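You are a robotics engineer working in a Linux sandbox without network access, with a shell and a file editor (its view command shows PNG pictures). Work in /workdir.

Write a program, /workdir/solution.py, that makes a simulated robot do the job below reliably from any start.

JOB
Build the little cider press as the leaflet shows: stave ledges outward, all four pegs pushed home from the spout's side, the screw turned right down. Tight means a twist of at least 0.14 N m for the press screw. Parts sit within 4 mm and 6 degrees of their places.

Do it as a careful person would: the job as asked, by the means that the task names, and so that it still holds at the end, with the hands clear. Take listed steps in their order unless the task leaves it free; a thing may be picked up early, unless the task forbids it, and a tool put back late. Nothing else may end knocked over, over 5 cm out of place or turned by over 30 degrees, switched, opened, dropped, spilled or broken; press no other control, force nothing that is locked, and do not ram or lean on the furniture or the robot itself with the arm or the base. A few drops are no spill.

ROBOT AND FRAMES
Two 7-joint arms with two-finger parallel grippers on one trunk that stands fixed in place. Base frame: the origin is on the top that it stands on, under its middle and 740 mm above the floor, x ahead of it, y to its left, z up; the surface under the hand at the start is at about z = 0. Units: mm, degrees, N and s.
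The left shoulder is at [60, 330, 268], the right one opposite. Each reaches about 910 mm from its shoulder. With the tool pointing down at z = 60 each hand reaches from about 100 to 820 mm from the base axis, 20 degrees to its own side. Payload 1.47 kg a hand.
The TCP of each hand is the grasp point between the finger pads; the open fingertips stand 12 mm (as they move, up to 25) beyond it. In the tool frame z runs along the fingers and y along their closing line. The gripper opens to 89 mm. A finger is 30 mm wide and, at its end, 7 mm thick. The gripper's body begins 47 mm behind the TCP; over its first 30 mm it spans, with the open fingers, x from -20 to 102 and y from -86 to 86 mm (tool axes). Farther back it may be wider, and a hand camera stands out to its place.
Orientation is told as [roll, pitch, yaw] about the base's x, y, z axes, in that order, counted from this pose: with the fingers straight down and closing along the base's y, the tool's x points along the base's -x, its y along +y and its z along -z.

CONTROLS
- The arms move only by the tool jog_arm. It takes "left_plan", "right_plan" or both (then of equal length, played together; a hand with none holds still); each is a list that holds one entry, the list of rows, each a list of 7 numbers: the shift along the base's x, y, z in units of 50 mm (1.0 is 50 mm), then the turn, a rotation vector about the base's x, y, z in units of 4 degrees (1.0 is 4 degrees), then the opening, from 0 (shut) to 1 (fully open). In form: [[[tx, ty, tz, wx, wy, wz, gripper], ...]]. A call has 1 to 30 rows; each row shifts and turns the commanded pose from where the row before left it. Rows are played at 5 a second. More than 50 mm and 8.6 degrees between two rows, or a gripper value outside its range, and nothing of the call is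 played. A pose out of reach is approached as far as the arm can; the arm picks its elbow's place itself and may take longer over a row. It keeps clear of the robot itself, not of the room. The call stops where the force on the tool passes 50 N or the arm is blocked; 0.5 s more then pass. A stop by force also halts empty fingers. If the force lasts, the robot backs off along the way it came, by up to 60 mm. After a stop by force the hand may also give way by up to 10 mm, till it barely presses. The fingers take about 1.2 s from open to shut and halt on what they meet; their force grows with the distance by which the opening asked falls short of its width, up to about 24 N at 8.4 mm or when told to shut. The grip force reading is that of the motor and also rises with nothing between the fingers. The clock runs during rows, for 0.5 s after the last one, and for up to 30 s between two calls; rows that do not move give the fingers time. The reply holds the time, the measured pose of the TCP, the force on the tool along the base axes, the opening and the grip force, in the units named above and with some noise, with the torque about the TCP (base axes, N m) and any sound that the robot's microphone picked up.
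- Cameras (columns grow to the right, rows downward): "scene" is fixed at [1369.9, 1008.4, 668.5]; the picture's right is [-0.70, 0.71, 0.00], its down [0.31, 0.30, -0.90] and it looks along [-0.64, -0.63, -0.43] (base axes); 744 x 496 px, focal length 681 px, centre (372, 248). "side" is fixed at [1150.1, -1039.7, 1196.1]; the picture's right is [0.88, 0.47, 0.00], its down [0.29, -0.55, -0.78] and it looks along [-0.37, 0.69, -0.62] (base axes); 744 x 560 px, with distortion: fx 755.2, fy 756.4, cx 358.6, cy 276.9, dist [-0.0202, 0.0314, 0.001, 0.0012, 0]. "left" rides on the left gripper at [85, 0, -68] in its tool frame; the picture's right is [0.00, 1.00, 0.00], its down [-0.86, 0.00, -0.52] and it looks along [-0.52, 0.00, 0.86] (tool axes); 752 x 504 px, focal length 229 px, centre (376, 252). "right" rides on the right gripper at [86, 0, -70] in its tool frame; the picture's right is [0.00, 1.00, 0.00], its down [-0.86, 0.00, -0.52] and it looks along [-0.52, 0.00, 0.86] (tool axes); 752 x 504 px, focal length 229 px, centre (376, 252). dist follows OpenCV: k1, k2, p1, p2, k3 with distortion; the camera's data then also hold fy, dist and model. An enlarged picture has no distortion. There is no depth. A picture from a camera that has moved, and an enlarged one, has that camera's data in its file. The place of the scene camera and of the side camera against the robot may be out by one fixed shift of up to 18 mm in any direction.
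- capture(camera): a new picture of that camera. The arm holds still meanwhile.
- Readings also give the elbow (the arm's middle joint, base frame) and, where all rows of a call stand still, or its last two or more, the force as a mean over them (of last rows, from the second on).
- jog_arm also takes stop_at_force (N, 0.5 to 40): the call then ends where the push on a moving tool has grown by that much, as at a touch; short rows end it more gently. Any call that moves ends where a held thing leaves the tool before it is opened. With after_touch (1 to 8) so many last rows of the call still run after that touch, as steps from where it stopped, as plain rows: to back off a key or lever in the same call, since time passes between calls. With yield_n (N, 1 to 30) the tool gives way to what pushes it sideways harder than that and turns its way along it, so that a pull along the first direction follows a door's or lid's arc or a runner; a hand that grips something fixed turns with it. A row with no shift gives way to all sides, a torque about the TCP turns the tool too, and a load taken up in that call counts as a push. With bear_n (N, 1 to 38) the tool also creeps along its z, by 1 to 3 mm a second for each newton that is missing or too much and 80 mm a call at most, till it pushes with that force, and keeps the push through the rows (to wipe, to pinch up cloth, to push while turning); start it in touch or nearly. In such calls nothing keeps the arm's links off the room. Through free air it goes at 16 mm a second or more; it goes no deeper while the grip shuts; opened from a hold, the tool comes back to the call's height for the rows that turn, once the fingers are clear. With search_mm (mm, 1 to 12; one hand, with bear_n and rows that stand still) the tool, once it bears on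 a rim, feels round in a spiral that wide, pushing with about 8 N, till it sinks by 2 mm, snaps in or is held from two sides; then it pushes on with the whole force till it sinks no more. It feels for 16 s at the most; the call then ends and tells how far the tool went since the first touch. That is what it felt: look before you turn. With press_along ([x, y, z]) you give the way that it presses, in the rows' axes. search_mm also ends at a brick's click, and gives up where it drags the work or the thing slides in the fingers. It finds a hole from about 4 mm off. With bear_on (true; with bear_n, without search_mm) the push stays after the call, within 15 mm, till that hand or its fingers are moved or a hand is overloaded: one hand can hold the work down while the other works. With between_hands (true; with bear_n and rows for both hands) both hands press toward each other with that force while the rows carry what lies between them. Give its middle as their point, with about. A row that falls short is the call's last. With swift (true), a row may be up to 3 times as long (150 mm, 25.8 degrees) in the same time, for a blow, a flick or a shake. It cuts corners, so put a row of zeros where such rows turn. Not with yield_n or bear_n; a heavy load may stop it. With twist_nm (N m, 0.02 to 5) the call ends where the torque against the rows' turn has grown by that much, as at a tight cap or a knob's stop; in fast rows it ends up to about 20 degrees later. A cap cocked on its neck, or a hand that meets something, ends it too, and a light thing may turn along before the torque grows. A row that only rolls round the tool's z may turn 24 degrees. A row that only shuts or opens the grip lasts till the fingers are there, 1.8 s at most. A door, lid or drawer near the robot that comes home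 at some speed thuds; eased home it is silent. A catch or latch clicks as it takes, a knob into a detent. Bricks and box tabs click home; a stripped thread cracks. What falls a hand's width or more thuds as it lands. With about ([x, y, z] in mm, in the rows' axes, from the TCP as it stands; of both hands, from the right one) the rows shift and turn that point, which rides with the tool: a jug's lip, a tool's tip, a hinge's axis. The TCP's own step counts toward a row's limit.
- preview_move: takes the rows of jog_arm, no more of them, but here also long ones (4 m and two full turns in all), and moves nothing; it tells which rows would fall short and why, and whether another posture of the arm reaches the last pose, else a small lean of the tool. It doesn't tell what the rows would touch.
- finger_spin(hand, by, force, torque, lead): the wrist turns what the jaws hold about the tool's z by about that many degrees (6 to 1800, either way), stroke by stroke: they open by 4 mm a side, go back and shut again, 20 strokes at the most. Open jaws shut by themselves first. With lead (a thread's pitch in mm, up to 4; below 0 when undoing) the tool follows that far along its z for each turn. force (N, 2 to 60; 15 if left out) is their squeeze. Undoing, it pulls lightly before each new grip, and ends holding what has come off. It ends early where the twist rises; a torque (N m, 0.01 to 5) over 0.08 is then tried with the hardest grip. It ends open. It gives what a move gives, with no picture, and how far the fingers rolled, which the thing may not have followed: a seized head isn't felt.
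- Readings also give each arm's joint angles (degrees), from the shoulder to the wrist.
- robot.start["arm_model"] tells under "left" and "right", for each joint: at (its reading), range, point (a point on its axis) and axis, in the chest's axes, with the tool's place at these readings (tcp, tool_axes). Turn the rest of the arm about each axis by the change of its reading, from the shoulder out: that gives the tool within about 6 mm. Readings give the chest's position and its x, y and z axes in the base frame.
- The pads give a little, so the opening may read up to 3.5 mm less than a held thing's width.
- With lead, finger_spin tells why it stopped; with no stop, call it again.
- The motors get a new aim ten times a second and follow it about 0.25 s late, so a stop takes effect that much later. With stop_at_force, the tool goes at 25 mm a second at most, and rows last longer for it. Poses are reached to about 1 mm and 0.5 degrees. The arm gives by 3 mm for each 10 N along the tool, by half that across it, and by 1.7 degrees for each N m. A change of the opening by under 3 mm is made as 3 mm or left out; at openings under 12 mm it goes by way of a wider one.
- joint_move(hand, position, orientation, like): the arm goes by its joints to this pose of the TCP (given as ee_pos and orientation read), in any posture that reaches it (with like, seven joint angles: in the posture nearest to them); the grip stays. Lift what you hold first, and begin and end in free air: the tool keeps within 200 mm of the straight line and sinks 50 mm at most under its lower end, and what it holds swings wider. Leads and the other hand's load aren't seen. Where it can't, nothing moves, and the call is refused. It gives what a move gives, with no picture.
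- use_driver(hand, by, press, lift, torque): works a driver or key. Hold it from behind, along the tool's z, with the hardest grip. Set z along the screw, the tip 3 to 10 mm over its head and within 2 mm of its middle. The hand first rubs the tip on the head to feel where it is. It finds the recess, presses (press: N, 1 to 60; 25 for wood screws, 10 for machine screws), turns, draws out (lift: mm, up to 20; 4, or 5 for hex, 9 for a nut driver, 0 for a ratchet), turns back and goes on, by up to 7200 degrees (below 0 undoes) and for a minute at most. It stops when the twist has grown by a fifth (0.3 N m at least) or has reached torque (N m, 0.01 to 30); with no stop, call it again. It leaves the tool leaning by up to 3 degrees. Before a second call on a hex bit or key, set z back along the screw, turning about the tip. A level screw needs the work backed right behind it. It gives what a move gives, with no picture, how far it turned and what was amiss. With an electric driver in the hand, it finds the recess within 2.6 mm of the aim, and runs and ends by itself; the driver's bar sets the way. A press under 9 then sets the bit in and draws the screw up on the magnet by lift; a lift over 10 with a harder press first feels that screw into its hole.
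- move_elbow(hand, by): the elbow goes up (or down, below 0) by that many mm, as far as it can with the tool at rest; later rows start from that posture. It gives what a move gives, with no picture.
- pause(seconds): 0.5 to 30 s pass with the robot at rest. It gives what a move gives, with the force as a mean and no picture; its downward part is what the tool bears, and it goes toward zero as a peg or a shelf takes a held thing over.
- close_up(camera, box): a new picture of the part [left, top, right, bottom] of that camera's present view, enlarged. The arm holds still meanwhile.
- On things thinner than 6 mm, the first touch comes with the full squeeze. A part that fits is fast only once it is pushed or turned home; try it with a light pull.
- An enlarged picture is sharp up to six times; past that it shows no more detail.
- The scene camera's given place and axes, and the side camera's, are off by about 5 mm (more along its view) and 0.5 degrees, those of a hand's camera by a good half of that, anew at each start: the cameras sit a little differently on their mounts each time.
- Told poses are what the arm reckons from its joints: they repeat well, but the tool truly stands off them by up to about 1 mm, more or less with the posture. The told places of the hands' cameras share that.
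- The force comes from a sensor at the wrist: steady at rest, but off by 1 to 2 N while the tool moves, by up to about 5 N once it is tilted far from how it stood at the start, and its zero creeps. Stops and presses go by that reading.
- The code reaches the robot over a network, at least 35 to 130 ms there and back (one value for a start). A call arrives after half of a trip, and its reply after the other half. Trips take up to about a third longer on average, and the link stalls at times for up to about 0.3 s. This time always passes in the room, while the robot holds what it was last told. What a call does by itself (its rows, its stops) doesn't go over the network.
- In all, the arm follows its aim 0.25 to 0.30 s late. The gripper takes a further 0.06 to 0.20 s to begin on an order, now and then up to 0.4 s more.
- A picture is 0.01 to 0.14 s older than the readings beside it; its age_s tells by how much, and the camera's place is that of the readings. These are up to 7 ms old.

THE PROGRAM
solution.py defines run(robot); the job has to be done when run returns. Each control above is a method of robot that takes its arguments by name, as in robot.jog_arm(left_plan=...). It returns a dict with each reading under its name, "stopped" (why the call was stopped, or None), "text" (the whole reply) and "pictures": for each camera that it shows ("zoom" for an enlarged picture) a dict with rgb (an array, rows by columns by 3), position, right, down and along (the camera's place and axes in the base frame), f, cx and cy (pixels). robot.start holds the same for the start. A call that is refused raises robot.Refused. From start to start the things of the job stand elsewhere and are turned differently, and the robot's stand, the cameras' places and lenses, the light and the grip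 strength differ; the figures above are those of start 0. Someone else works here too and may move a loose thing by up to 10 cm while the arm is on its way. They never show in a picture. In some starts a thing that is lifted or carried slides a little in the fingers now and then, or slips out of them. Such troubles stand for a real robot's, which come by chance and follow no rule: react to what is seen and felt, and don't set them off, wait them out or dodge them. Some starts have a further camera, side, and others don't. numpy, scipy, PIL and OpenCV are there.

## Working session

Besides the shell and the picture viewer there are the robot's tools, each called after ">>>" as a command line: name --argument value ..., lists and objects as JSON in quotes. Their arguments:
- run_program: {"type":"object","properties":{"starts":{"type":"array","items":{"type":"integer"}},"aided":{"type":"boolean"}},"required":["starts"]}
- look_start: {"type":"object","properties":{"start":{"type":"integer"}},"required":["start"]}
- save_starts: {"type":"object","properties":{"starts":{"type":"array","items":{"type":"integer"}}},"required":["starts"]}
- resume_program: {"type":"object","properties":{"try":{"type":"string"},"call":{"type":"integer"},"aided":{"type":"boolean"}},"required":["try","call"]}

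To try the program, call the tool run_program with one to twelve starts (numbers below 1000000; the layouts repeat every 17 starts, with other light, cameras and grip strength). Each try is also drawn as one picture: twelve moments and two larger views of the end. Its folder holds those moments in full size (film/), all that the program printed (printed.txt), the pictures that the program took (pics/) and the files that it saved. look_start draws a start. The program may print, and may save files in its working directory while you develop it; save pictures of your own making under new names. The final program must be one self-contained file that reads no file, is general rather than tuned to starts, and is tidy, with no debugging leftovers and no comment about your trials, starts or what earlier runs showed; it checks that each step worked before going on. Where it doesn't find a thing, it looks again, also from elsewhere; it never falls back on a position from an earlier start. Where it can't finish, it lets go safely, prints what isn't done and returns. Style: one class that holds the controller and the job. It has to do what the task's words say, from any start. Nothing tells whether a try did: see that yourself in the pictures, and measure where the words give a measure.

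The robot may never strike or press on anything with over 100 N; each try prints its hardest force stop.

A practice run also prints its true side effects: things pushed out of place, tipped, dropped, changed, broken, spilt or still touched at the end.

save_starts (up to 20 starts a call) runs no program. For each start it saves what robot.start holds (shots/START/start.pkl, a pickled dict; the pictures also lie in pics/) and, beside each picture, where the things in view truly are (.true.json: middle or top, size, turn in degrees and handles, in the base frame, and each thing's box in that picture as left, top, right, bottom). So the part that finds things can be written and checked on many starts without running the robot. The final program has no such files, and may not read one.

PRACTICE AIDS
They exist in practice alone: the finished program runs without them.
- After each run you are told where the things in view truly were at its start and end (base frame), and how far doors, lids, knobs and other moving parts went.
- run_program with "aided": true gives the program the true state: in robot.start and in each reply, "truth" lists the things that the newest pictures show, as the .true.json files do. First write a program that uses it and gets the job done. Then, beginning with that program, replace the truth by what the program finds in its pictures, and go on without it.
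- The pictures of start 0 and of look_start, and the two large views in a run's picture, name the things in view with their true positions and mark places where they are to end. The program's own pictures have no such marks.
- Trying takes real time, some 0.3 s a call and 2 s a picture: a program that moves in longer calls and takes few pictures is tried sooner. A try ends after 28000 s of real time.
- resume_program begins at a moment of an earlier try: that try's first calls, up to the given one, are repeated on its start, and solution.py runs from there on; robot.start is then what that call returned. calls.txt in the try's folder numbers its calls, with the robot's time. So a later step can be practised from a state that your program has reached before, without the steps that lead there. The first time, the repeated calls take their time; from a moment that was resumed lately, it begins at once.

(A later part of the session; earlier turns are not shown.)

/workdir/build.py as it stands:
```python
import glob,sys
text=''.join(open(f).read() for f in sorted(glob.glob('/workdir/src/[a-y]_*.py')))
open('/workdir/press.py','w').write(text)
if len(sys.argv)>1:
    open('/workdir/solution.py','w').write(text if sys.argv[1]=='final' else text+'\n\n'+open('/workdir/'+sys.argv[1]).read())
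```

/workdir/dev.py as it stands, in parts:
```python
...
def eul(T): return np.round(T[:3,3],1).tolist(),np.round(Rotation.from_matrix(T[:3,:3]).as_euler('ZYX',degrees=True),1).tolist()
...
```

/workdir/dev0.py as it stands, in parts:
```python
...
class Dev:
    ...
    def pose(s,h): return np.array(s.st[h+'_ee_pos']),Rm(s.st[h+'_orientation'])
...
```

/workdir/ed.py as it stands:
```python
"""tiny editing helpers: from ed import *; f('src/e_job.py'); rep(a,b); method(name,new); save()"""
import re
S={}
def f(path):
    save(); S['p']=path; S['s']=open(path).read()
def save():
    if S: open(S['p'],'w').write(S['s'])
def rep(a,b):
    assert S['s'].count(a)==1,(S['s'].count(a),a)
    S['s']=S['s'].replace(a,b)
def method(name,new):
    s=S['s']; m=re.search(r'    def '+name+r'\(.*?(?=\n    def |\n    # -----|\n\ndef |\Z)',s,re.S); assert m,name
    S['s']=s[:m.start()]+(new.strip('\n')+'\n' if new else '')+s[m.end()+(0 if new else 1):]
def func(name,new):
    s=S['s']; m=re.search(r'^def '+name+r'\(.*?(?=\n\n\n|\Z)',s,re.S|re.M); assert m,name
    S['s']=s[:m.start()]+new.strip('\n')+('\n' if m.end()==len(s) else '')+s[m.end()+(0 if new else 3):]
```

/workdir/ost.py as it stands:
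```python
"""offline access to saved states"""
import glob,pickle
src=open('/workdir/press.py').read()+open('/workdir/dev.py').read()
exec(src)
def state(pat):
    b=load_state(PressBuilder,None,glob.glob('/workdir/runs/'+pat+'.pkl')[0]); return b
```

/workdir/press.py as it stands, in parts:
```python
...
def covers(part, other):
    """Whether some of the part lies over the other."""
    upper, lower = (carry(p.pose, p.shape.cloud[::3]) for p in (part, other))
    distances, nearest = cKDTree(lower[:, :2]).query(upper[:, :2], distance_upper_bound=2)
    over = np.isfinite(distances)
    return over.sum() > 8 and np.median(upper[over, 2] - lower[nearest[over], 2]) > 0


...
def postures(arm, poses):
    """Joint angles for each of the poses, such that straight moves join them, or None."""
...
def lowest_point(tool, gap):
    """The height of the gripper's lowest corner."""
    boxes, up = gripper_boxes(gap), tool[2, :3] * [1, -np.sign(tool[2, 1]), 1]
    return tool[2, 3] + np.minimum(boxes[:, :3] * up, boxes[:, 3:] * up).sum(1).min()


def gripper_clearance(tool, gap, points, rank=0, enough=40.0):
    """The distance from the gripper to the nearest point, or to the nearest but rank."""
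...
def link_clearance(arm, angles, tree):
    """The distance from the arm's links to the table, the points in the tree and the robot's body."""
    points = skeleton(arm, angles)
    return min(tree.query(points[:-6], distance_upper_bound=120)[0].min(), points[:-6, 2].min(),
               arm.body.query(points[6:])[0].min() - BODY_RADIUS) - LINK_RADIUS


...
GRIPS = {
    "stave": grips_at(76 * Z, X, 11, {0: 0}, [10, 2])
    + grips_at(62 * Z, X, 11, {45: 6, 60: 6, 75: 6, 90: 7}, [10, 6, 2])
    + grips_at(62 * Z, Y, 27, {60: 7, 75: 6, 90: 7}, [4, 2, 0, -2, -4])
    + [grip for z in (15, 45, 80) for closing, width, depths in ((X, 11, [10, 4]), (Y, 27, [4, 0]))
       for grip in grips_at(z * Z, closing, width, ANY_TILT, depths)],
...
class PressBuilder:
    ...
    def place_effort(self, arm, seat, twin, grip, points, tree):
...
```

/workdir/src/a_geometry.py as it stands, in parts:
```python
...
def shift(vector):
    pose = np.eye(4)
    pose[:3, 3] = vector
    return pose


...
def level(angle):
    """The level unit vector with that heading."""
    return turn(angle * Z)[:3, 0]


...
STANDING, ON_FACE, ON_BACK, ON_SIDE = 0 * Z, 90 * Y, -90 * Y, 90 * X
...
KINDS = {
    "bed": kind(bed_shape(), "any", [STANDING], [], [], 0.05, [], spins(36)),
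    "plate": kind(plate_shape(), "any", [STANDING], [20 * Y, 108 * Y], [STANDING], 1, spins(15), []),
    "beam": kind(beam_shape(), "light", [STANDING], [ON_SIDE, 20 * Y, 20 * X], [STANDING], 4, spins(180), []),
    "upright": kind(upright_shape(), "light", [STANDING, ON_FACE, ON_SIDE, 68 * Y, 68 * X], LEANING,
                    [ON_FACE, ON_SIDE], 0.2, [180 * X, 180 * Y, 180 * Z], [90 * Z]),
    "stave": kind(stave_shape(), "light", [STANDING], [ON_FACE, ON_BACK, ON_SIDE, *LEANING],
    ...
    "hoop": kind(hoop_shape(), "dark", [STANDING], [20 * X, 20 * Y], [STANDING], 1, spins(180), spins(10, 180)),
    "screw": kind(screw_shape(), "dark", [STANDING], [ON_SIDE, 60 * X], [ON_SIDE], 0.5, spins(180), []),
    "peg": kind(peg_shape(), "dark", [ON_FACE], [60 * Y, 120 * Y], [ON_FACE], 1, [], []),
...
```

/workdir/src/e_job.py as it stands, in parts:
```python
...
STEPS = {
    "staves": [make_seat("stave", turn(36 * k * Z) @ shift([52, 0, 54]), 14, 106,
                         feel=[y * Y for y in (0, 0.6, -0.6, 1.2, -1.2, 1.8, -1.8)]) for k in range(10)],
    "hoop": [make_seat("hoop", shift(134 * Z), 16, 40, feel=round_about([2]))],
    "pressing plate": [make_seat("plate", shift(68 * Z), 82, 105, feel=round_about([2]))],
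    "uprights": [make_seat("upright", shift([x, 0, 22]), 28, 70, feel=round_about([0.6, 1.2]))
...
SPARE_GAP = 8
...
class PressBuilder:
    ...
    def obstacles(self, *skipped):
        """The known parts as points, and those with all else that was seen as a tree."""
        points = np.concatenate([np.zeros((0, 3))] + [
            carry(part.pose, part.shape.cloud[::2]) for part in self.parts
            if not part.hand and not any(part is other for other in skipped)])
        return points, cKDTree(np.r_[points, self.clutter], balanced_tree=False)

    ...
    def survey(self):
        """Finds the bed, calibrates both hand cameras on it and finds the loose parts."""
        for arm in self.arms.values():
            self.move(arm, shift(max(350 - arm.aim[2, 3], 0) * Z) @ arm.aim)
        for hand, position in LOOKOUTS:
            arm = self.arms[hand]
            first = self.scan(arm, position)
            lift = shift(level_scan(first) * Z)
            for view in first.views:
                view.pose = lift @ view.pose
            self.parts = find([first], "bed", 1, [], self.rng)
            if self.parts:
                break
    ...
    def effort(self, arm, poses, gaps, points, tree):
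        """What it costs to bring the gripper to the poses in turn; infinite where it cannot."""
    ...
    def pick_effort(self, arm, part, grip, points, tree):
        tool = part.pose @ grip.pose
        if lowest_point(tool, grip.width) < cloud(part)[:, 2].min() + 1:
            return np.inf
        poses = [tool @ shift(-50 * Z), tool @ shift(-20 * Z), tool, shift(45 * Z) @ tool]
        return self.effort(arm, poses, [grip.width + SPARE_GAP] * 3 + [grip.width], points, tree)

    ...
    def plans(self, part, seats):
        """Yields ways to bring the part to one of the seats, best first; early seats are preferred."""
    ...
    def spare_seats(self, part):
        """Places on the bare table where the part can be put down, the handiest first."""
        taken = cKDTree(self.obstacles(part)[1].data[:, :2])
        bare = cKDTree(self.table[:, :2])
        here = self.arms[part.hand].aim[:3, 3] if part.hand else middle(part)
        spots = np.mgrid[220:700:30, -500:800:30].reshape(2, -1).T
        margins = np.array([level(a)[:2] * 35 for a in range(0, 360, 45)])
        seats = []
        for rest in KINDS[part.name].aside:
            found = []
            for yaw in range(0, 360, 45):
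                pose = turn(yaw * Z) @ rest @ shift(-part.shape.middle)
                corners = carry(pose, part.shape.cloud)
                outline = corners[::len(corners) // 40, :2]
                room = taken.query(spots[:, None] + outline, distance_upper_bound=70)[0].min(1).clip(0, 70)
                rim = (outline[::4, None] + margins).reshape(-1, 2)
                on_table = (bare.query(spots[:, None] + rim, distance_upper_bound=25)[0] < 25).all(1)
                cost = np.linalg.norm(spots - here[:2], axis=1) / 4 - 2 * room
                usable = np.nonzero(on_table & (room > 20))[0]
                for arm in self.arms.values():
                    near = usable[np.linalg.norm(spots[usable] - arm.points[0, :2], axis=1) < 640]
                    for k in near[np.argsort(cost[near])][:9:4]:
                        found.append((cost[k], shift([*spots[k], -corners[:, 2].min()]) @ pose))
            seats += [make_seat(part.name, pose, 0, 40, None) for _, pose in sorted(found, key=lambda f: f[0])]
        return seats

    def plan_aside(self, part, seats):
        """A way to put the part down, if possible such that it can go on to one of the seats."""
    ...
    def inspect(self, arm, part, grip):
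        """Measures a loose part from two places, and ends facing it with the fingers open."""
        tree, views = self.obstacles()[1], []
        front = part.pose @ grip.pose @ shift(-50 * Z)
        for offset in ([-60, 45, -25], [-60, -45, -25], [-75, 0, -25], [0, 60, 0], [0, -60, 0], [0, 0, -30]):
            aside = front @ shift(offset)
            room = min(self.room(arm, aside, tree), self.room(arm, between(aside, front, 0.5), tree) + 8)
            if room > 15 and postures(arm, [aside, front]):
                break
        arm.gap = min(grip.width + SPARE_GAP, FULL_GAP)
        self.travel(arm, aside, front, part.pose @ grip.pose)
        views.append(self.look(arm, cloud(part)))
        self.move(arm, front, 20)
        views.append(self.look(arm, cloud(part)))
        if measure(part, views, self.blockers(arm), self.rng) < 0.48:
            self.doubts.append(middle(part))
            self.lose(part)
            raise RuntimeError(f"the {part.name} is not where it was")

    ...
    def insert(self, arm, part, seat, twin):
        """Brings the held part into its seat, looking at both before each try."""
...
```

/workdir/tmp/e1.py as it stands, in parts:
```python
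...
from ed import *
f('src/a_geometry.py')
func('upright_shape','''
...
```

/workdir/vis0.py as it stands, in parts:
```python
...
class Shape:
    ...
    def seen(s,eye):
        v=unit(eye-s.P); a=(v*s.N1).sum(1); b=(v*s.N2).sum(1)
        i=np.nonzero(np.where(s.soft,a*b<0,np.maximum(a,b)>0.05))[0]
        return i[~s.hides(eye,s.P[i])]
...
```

```bash
cd /workdir && cat > tmp/e2.py <<'EOF'
import sys; sys.path.insert(0,'/workdir')
from ed import *
f('src/e_job.py')
rep('''        poses = [tool @ shift(-50 * Z), tool @ shift(-20 * Z), tool, shift(45 * Z) @ tool]
        return self.effort(arm, poses, [grip.width + SPARE_GAP] * 3 + [grip.width], points, tree)''',
'''        poses = [tool @ shift(-back * Z) for back in (80, 50, 20, 0)] + [shift(45 * Z) @ tool]
        return self.effort(arm, poses, [grip.width + SPARE_GAP] * 4 + [grip.width], points, tree)''')
rep('''if room > 15 and postures(arm, [aside, front]):''','''if room > 15 and postures(arm, [aside, aside, front, part.pose @ grip.pose]):''')
rep('''        margins = np.array([level(a)''','''        for arm in self.arms.values():
            spots = spots[np.linalg.norm(spots - arm.points[0, :2], axis=1) > 200 + part.shape.radius]
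        margins = np.array([level(a)''')
save()
EOF
./p tmp/e2.py; ./p build.py; cat > tmp/pa.py <<'EOF'
import sys; sys.path.insert(0,'/workdir')
from ost import *
for run in sys.argv[1:]:
    fs=sorted(glob.glob(f'runs/{run}/state*.pkl'),key=lambda f:int(f.split('state')[-1][:-4]))
    b=state(fs[0][5:-4])
    for p in b.parts:
        if p.name=='upright' and abs(p.pose[2,2])<.9:
            t=time.time(); pts,tree=b.obstacles(p)
            E=[(b.pick_effort(a,p,g,pts,tree)+g.cost,a.hand) for a in b.arms.values() for g in GRIPS['upright']]
            print(run,eul(p.pose),'covers',[o.name for o in b.parts if o is not p and covers(p,o)],'picks',sum(np.isfinite(e) for e,_ in E),min(E),'seats',len(b.spare_seats(p)),round(time.time()-t))
            t=time.time(); c=next(b.plans(p,STEPS['uprights']),None); print('  direct',c and (round(c.cost,1),c.arm.hand,eul(c.grip.pose)),round(time.time()-t))
            t=time.time(); c=b.plan_aside(p,STEPS['uprights']); print('  aside',c and (round(c.cost,1),c.arm.hand,eul(c.grip.pose),eul(c.seat.pose)),round(time.time()-t))
EOF
./p tmp/pa.py 027_start4 027_start12 027_start6 027_start8 027_start9 027_start11 027_start13 027_start15
```

```text
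027_start4 ([529.1, 589.3, 24.3], [127.1, -17.2, -77.7]) covers ['plate'] picks 35 (np.float64(5.763357914648027), 'left') seats 63 3
  direct (np.float64(19.3), 'left', ([0.0, -11.9, 97.8], [90.0, 75.0, 0.0])) 8
  aside None 7
027_start12 ([577.8, 585.0, 30.6], [119.9, 27.1, -85.3]) covers ['plate', 'peg'] picks 37 (np.float64(5.314657823691192), 'left') seats 64 3
  direct (np.float64(15.9), 'left', ([0.0, -12.4, 82.0], [90.0, 90.0, 0.0])) 11
  aside None 10
027_start6 ([316.6, 346.3, 18.3], [102.8, -14.0, 86.1]) covers [] picks 32 (np.float64(10.645455147932552), 'right') seats 67 4
  direct (np.float64(10.6), 'right', ([0.0, 11.9, 97.8], [90.0, -75.0, 0.0])) 3
  aside (np.float64(20.7), 'right', ([0.0, 15.8, 96.8], [90.0, -75.0, 0.0]), ([640.0, 59.0, 14.7], [180.0, 0.0, 90.0])) 7
027_start8 ([348.4, 603.9, 25.1], [-113.8, -0.4, -90.0]) covers [] picks 32 (5.0, 'left') seats 62 3
  direct (np.float64(18.2), 'left', ([0.0, -15.8, 105.2], [-90.0, 75.0, 180.0])) 10
  aside None 8
027_start9 ([387.2, 293.7, 20.8], [-153.3, 12.3, 89.6]) covers [] picks 26 (6.6, 'right') seats 62 3
  direct (np.float64(6.6), 'right', ([0.0, 17.6, 41.8], [90.0, -60.0, 0.0])) 0
  aside (np.float64(13.2), 'right', ([0.0, 17.6, 41.8], [90.0, -60.0, 0.0]), ([670.0, 59.0, 14.7], [180.0, 0.0, 90.0])) 4
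027_start11 ([187.4, 678.6, 17.9], [32.8, -88.5, 87.8]) covers [] picks 66 (np.float64(5.017098964451099), 'left') seats 22 3
  direct (np.float64(8.0), 'left', ([14.5, -0.0, 43.6], [180.0, 60.0, 0.0])) 1
  aside None 6
027_start13 ([419.8, 406.3, 19.7], [4.0, -14.7, 66.4]) covers ['bed'] picks 56 (np.float64(4.827646604104841), 'right') seats 41 4
  direct (np.float64(4.8), 'right', ([0.0, 11.6, 161.6], [90.0, 45.0, 180.0])) 0
  aside (np.float64(10.5), 'right', ([0.0, 14.2, 158.2], [90.0, 60.0, 180.0]), ([640.0, 291.0, 14.7], [0.0, 0.0, 90.0])) 5
027_start15 ([174.8, 653.6, 16.1], [58.2, -0.9, 89.1]) covers [] picks 74 (np.float64(5.551764651496953), 'left') seats 26 3
  direct (np.float64(9.1), 'left', ([0.0, 11.6, 161.6], [90.0, 45.0, 180.0])) 1
  aside (np.float64(13.5), 'left', ([0.0, 14.4, 164.4], [90.0, 45.0, 180.0]), ([640.0, 89.0, 14.7], [180.0, 0.0, 90.0])) 4
027_start15 ([410.9, 310.8, 21.3], [55.5, -22.1, -89.0]) covers [] picks 33 (np.float64(5.5377015480840495), 'right') seats 26 4
  direct (np.float64(9.1), 'right', ([0.0, -15.8, 96.8], [90.0, 75.0, 0.0])) 6
  aside None 6
```

```bash
cd /workdir && cat > tmp/pb.py <<'EOF'
import sys; sys.path.insert(0,'/workdir')
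from ost import *
def why(b,arm,poses,gaps,points,tree):
    r=[round(min(gripper_clearance(t,g,points),lowest_point(t,g)),1) for t,g in zip(poses,gaps)]
    c=[round(gripper_clearance(t,g,b.clutter,25),1) for t,g in zip(poses,gaps)]
    A=postures(arm,poses)
    return f'room {min(r)} clut {min(c)} '+('noIK '+str([postures(arm,[p]) is not None for p in poses]) if A is None else f'link {min(link_clearance(arm,a,tree) for a in A):.0f} {A[-2].round()}')
run=sys.argv[1]
fs=sorted(glob.glob(f'runs/{run}/state*.pkl'),key=lambda f:int(f.split('state')[-1][:-4]))
b=state(fs[0][5:-4]); print(b.arms['left'].limits)
for p in b.parts:
    if p.name=='upright' and abs(p.pose[2,2])<.9:
        pts,tree=b.obstacles(p); seen=set()
        for a in b.arms.values():
          for g in GRIPS['upright']:
            tool=p.pose@g.pose; key=(a.hand,*g.pose[:3,:3].round(2).ravel())
            if tool[2,2]>-.6 or abs(tool[2,1])>.5 or key in seen or (a.hand=='right' and len(sys.argv)<3): continue
            seen.add(key)
            poses = [tool @ shift(-back * Z) for back in (80, 50, 20, 0)] + [shift(45 * Z) @ tool]
            e=b.pick_effort(a,p,g,pts,tree)
            print(a.hand,eul(g.pose),round(e,1),why(b,a,poses,[g.width+8]*4+[g.width],pts,tree))
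            if np.isfinite(e):
                print('     place',[round(b.place_effort(a,s,t,g,pts,tree),1) for s in STEPS['uprights'] for t in KINDS['upright'].twins])
EOF
./p tmp/pb.py 027_start8 | sed 's/np.float64//g' | cut -c1-200
```

```text
[[-166. -107. -166.   36. -166.  -86. -166.]
 [ 166.  109.  166.  172.  166.  169.  166.]]
left ([0.0, -11.6, 161.6], [90.0, -45.0, 180.0]) inf room -13.9 clut 3.4 link 116 [-12.  46.  -2.  86. -24.  86. -28.]
left ([0.0, -14.2, 158.2], [90.0, -60.0, 180.0]) inf room -7.7 clut 26.7 link 149 [-16.  34.  -2. 102. -19.  69. -30.]
left ([0.0, -11.6, 161.6], [-90.0, 45.0, 180.0]) inf room -7.2 clut 27.6 link 116 [-11.  46.  -3.  86. -23.  86. 152.]
left ([0.0, -14.2, 158.2], [-90.0, 60.0, 180.0]) inf room -7.7 clut 37.1 link 149 [-16.  35.  -2. 102. -19.  69. 150.]
left ([0.0, -11.9, 123.2], [90.0, -75.0, 180.0]) inf room 11.3 clut 29.2 link 152 [-24.  23.  -1. 121. -14.  48. -38.]
left ([0.0, -12.4, 120.0], [-90.0, -90.0, 0.0]) 0.0 room 14.8 clut 27.7 link 49 [-30.  17.   0. 131.   0.  33. -54.]
     place [inf, inf, inf, inf, inf, inf, inf, inf]
left ([0.0, -11.9, 123.2], [-90.0, 75.0, 180.0]) inf room 11.3 clut 29.2 link 152 [-24.  23.  -1. 121. -14.  48. 142.]
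left ([0.0, -12.4, 120.0], [90.0, 90.0, 0.0]) 0.0 room 14.8 clut 27.7 link 49 [-30.  17.   0. 131.   0.  33. 126.]
     place [inf, inf, inf, (11.4), inf, inf, inf, inf]
left ([0.0, -9.5, 108.9], [90.0, -50.0, 180.0]) inf room -5.3 clut -1.5 link 48 [-16.  36.  -2. 103. -25.  74. -28.]
left ([0.0, -9.5, 108.9], [-90.0, 50.0, 180.0]) inf room -5.3 clut 20.0 link 48 [-16.  36.  -3. 103. -25.  74. 152.]
left ([0.0, -11.6, 40.4], [-90.0, -45.0, 0.0]) inf room -17.0 clut 20.6 link 33 [ -57.   14.    2.  142.   76.   45. -146.]
left ([0.0, -14.2, 43.8], [-90.0, -60.0, 0.0]) inf room -27.7 clut 21.1 link 1 [ -48.   10.    2.  143.   63.   32. -126.]
left ([0.0, -11.6, 40.4], [90.0, 45.0, 0.0]) inf room -17.0 clut 20.6 link 33 [-57.  14.   2. 142.  76.  45.  34.]
left ([0.0, -14.2, 43.8], [90.0, 60.0, 0.0]) inf room -27.7 clut 21.1 link 1 [-48.  10.   2. 143.  63.  32.  54.]
left ([0.0, -11.9, 78.8], [-90.0, -75.0, 0.0]) inf room -15.3 clut 13.7 link -2 [-39.  12.   2. 141.  33.  24. -90.]
left ([0.0, -11.9, 78.8], [90.0, 75.0, 0.0]) inf room -15.3 clut 13.7 link -2 [-39.  12.   2. 141.  33.  24.  90.]
left ([0.0, -9.5, 93.1], [-90.0, -50.0, 0.0]) inf room -27.6 clut 10.1 link -20 [ -46.   15.    3.  139.   79.   37. -138.]
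left ([0.0, -9.5, 93.1], [90.0, 50.0, 0.0]) inf room -27.6 clut 10.1 link -20 [-46.  15.   3. 139.  79.  37.  42.]
```

```bash
cd /workdir && cat > tmp/e2.py <<'EOF'
import sys; sys.path.insert(0,'/workdir')
from ed import *
f('src/a_geometry.py')
rep('''[ON_FACE, ON_SIDE], 0.2,''','''[ON_SIDE, -ON_SIDE, ON_FACE, ON_BACK], 0.2,''')
rep('''[ON_SIDE, 60 * X], [ON_SIDE], 0.5''','''[ON_SIDE, 60 * X], [ON_SIDE, -ON_SIDE], 0.5''')
save()
EOF
./p tmp/e2.py; ./p build.py; ./p build.py dev.py; ./p tmp/pa.py 027_start4 027_start12 027_start15 | sed 's/np.float64//g'
```

```text
027_start4 ([529.1, 589.3, 24.3], [127.1, -17.2, -77.7]) covers ['plate'] picks 35 ((5.763357914648027), 'left') seats 127 4
  direct ((19.3), 'left', ([0.0, -11.9, 97.8], [90.0, 75.0, 0.0])) 8
  aside ((16.6), 'left', ([0.0, -12.4, 101.0], [90.0, 90.0, 0.0]), ([321.0, 730.0, 14.7], [90.0, 0.0, -90.0])) 10
027_start12 ([577.8, 585.0, 30.6], [119.9, 27.1, -85.3]) covers ['plate', 'peg'] picks 37 ((5.314657823691192), 'left') seats 129 5
  direct ((15.9), 'left', ([0.0, -12.4, 82.0], [90.0, 90.0, 0.0])) 11
  aside ((14.2), 'left', ([0.0, -12.4, 101.0], [90.0, 90.0, 0.0]), ([411.0, 730.0, 14.7], [90.0, 0.0, -90.0])) 8
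027_start15 ([174.8, 653.6, 16.1], [58.2, -0.9, 89.1]) covers [] picks 74 ((5.551764651496953), 'left') seats 52 3
  direct ((9.1), 'left', ([0.0, 11.6, 161.6], [90.0, 45.0, 180.0])) 1
  aside ((10.7), 'left', ([0.0, 14.4, 164.4], [90.0, 45.0, 180.0]), ([640.0, 89.0, 14.7], [180.0, 0.0, 90.0])) 3
027_start15 ([410.9, 310.8, 21.3], [55.5, -22.1, -89.0]) covers [] picks 33 ((5.5377015480840495), 'right') seats 52 5
  direct ((9.1), 'right', ([0.0, -15.8, 96.8], [90.0, 75.0, 0.0])) 5
  aside ((9.4), 'right', ([0.0, -12.4, 101.0], [90.0, 90.0, 0.0]), ([651.0, -350.0, 14.7], [90.0, 0.0, -90.0])) 7
```

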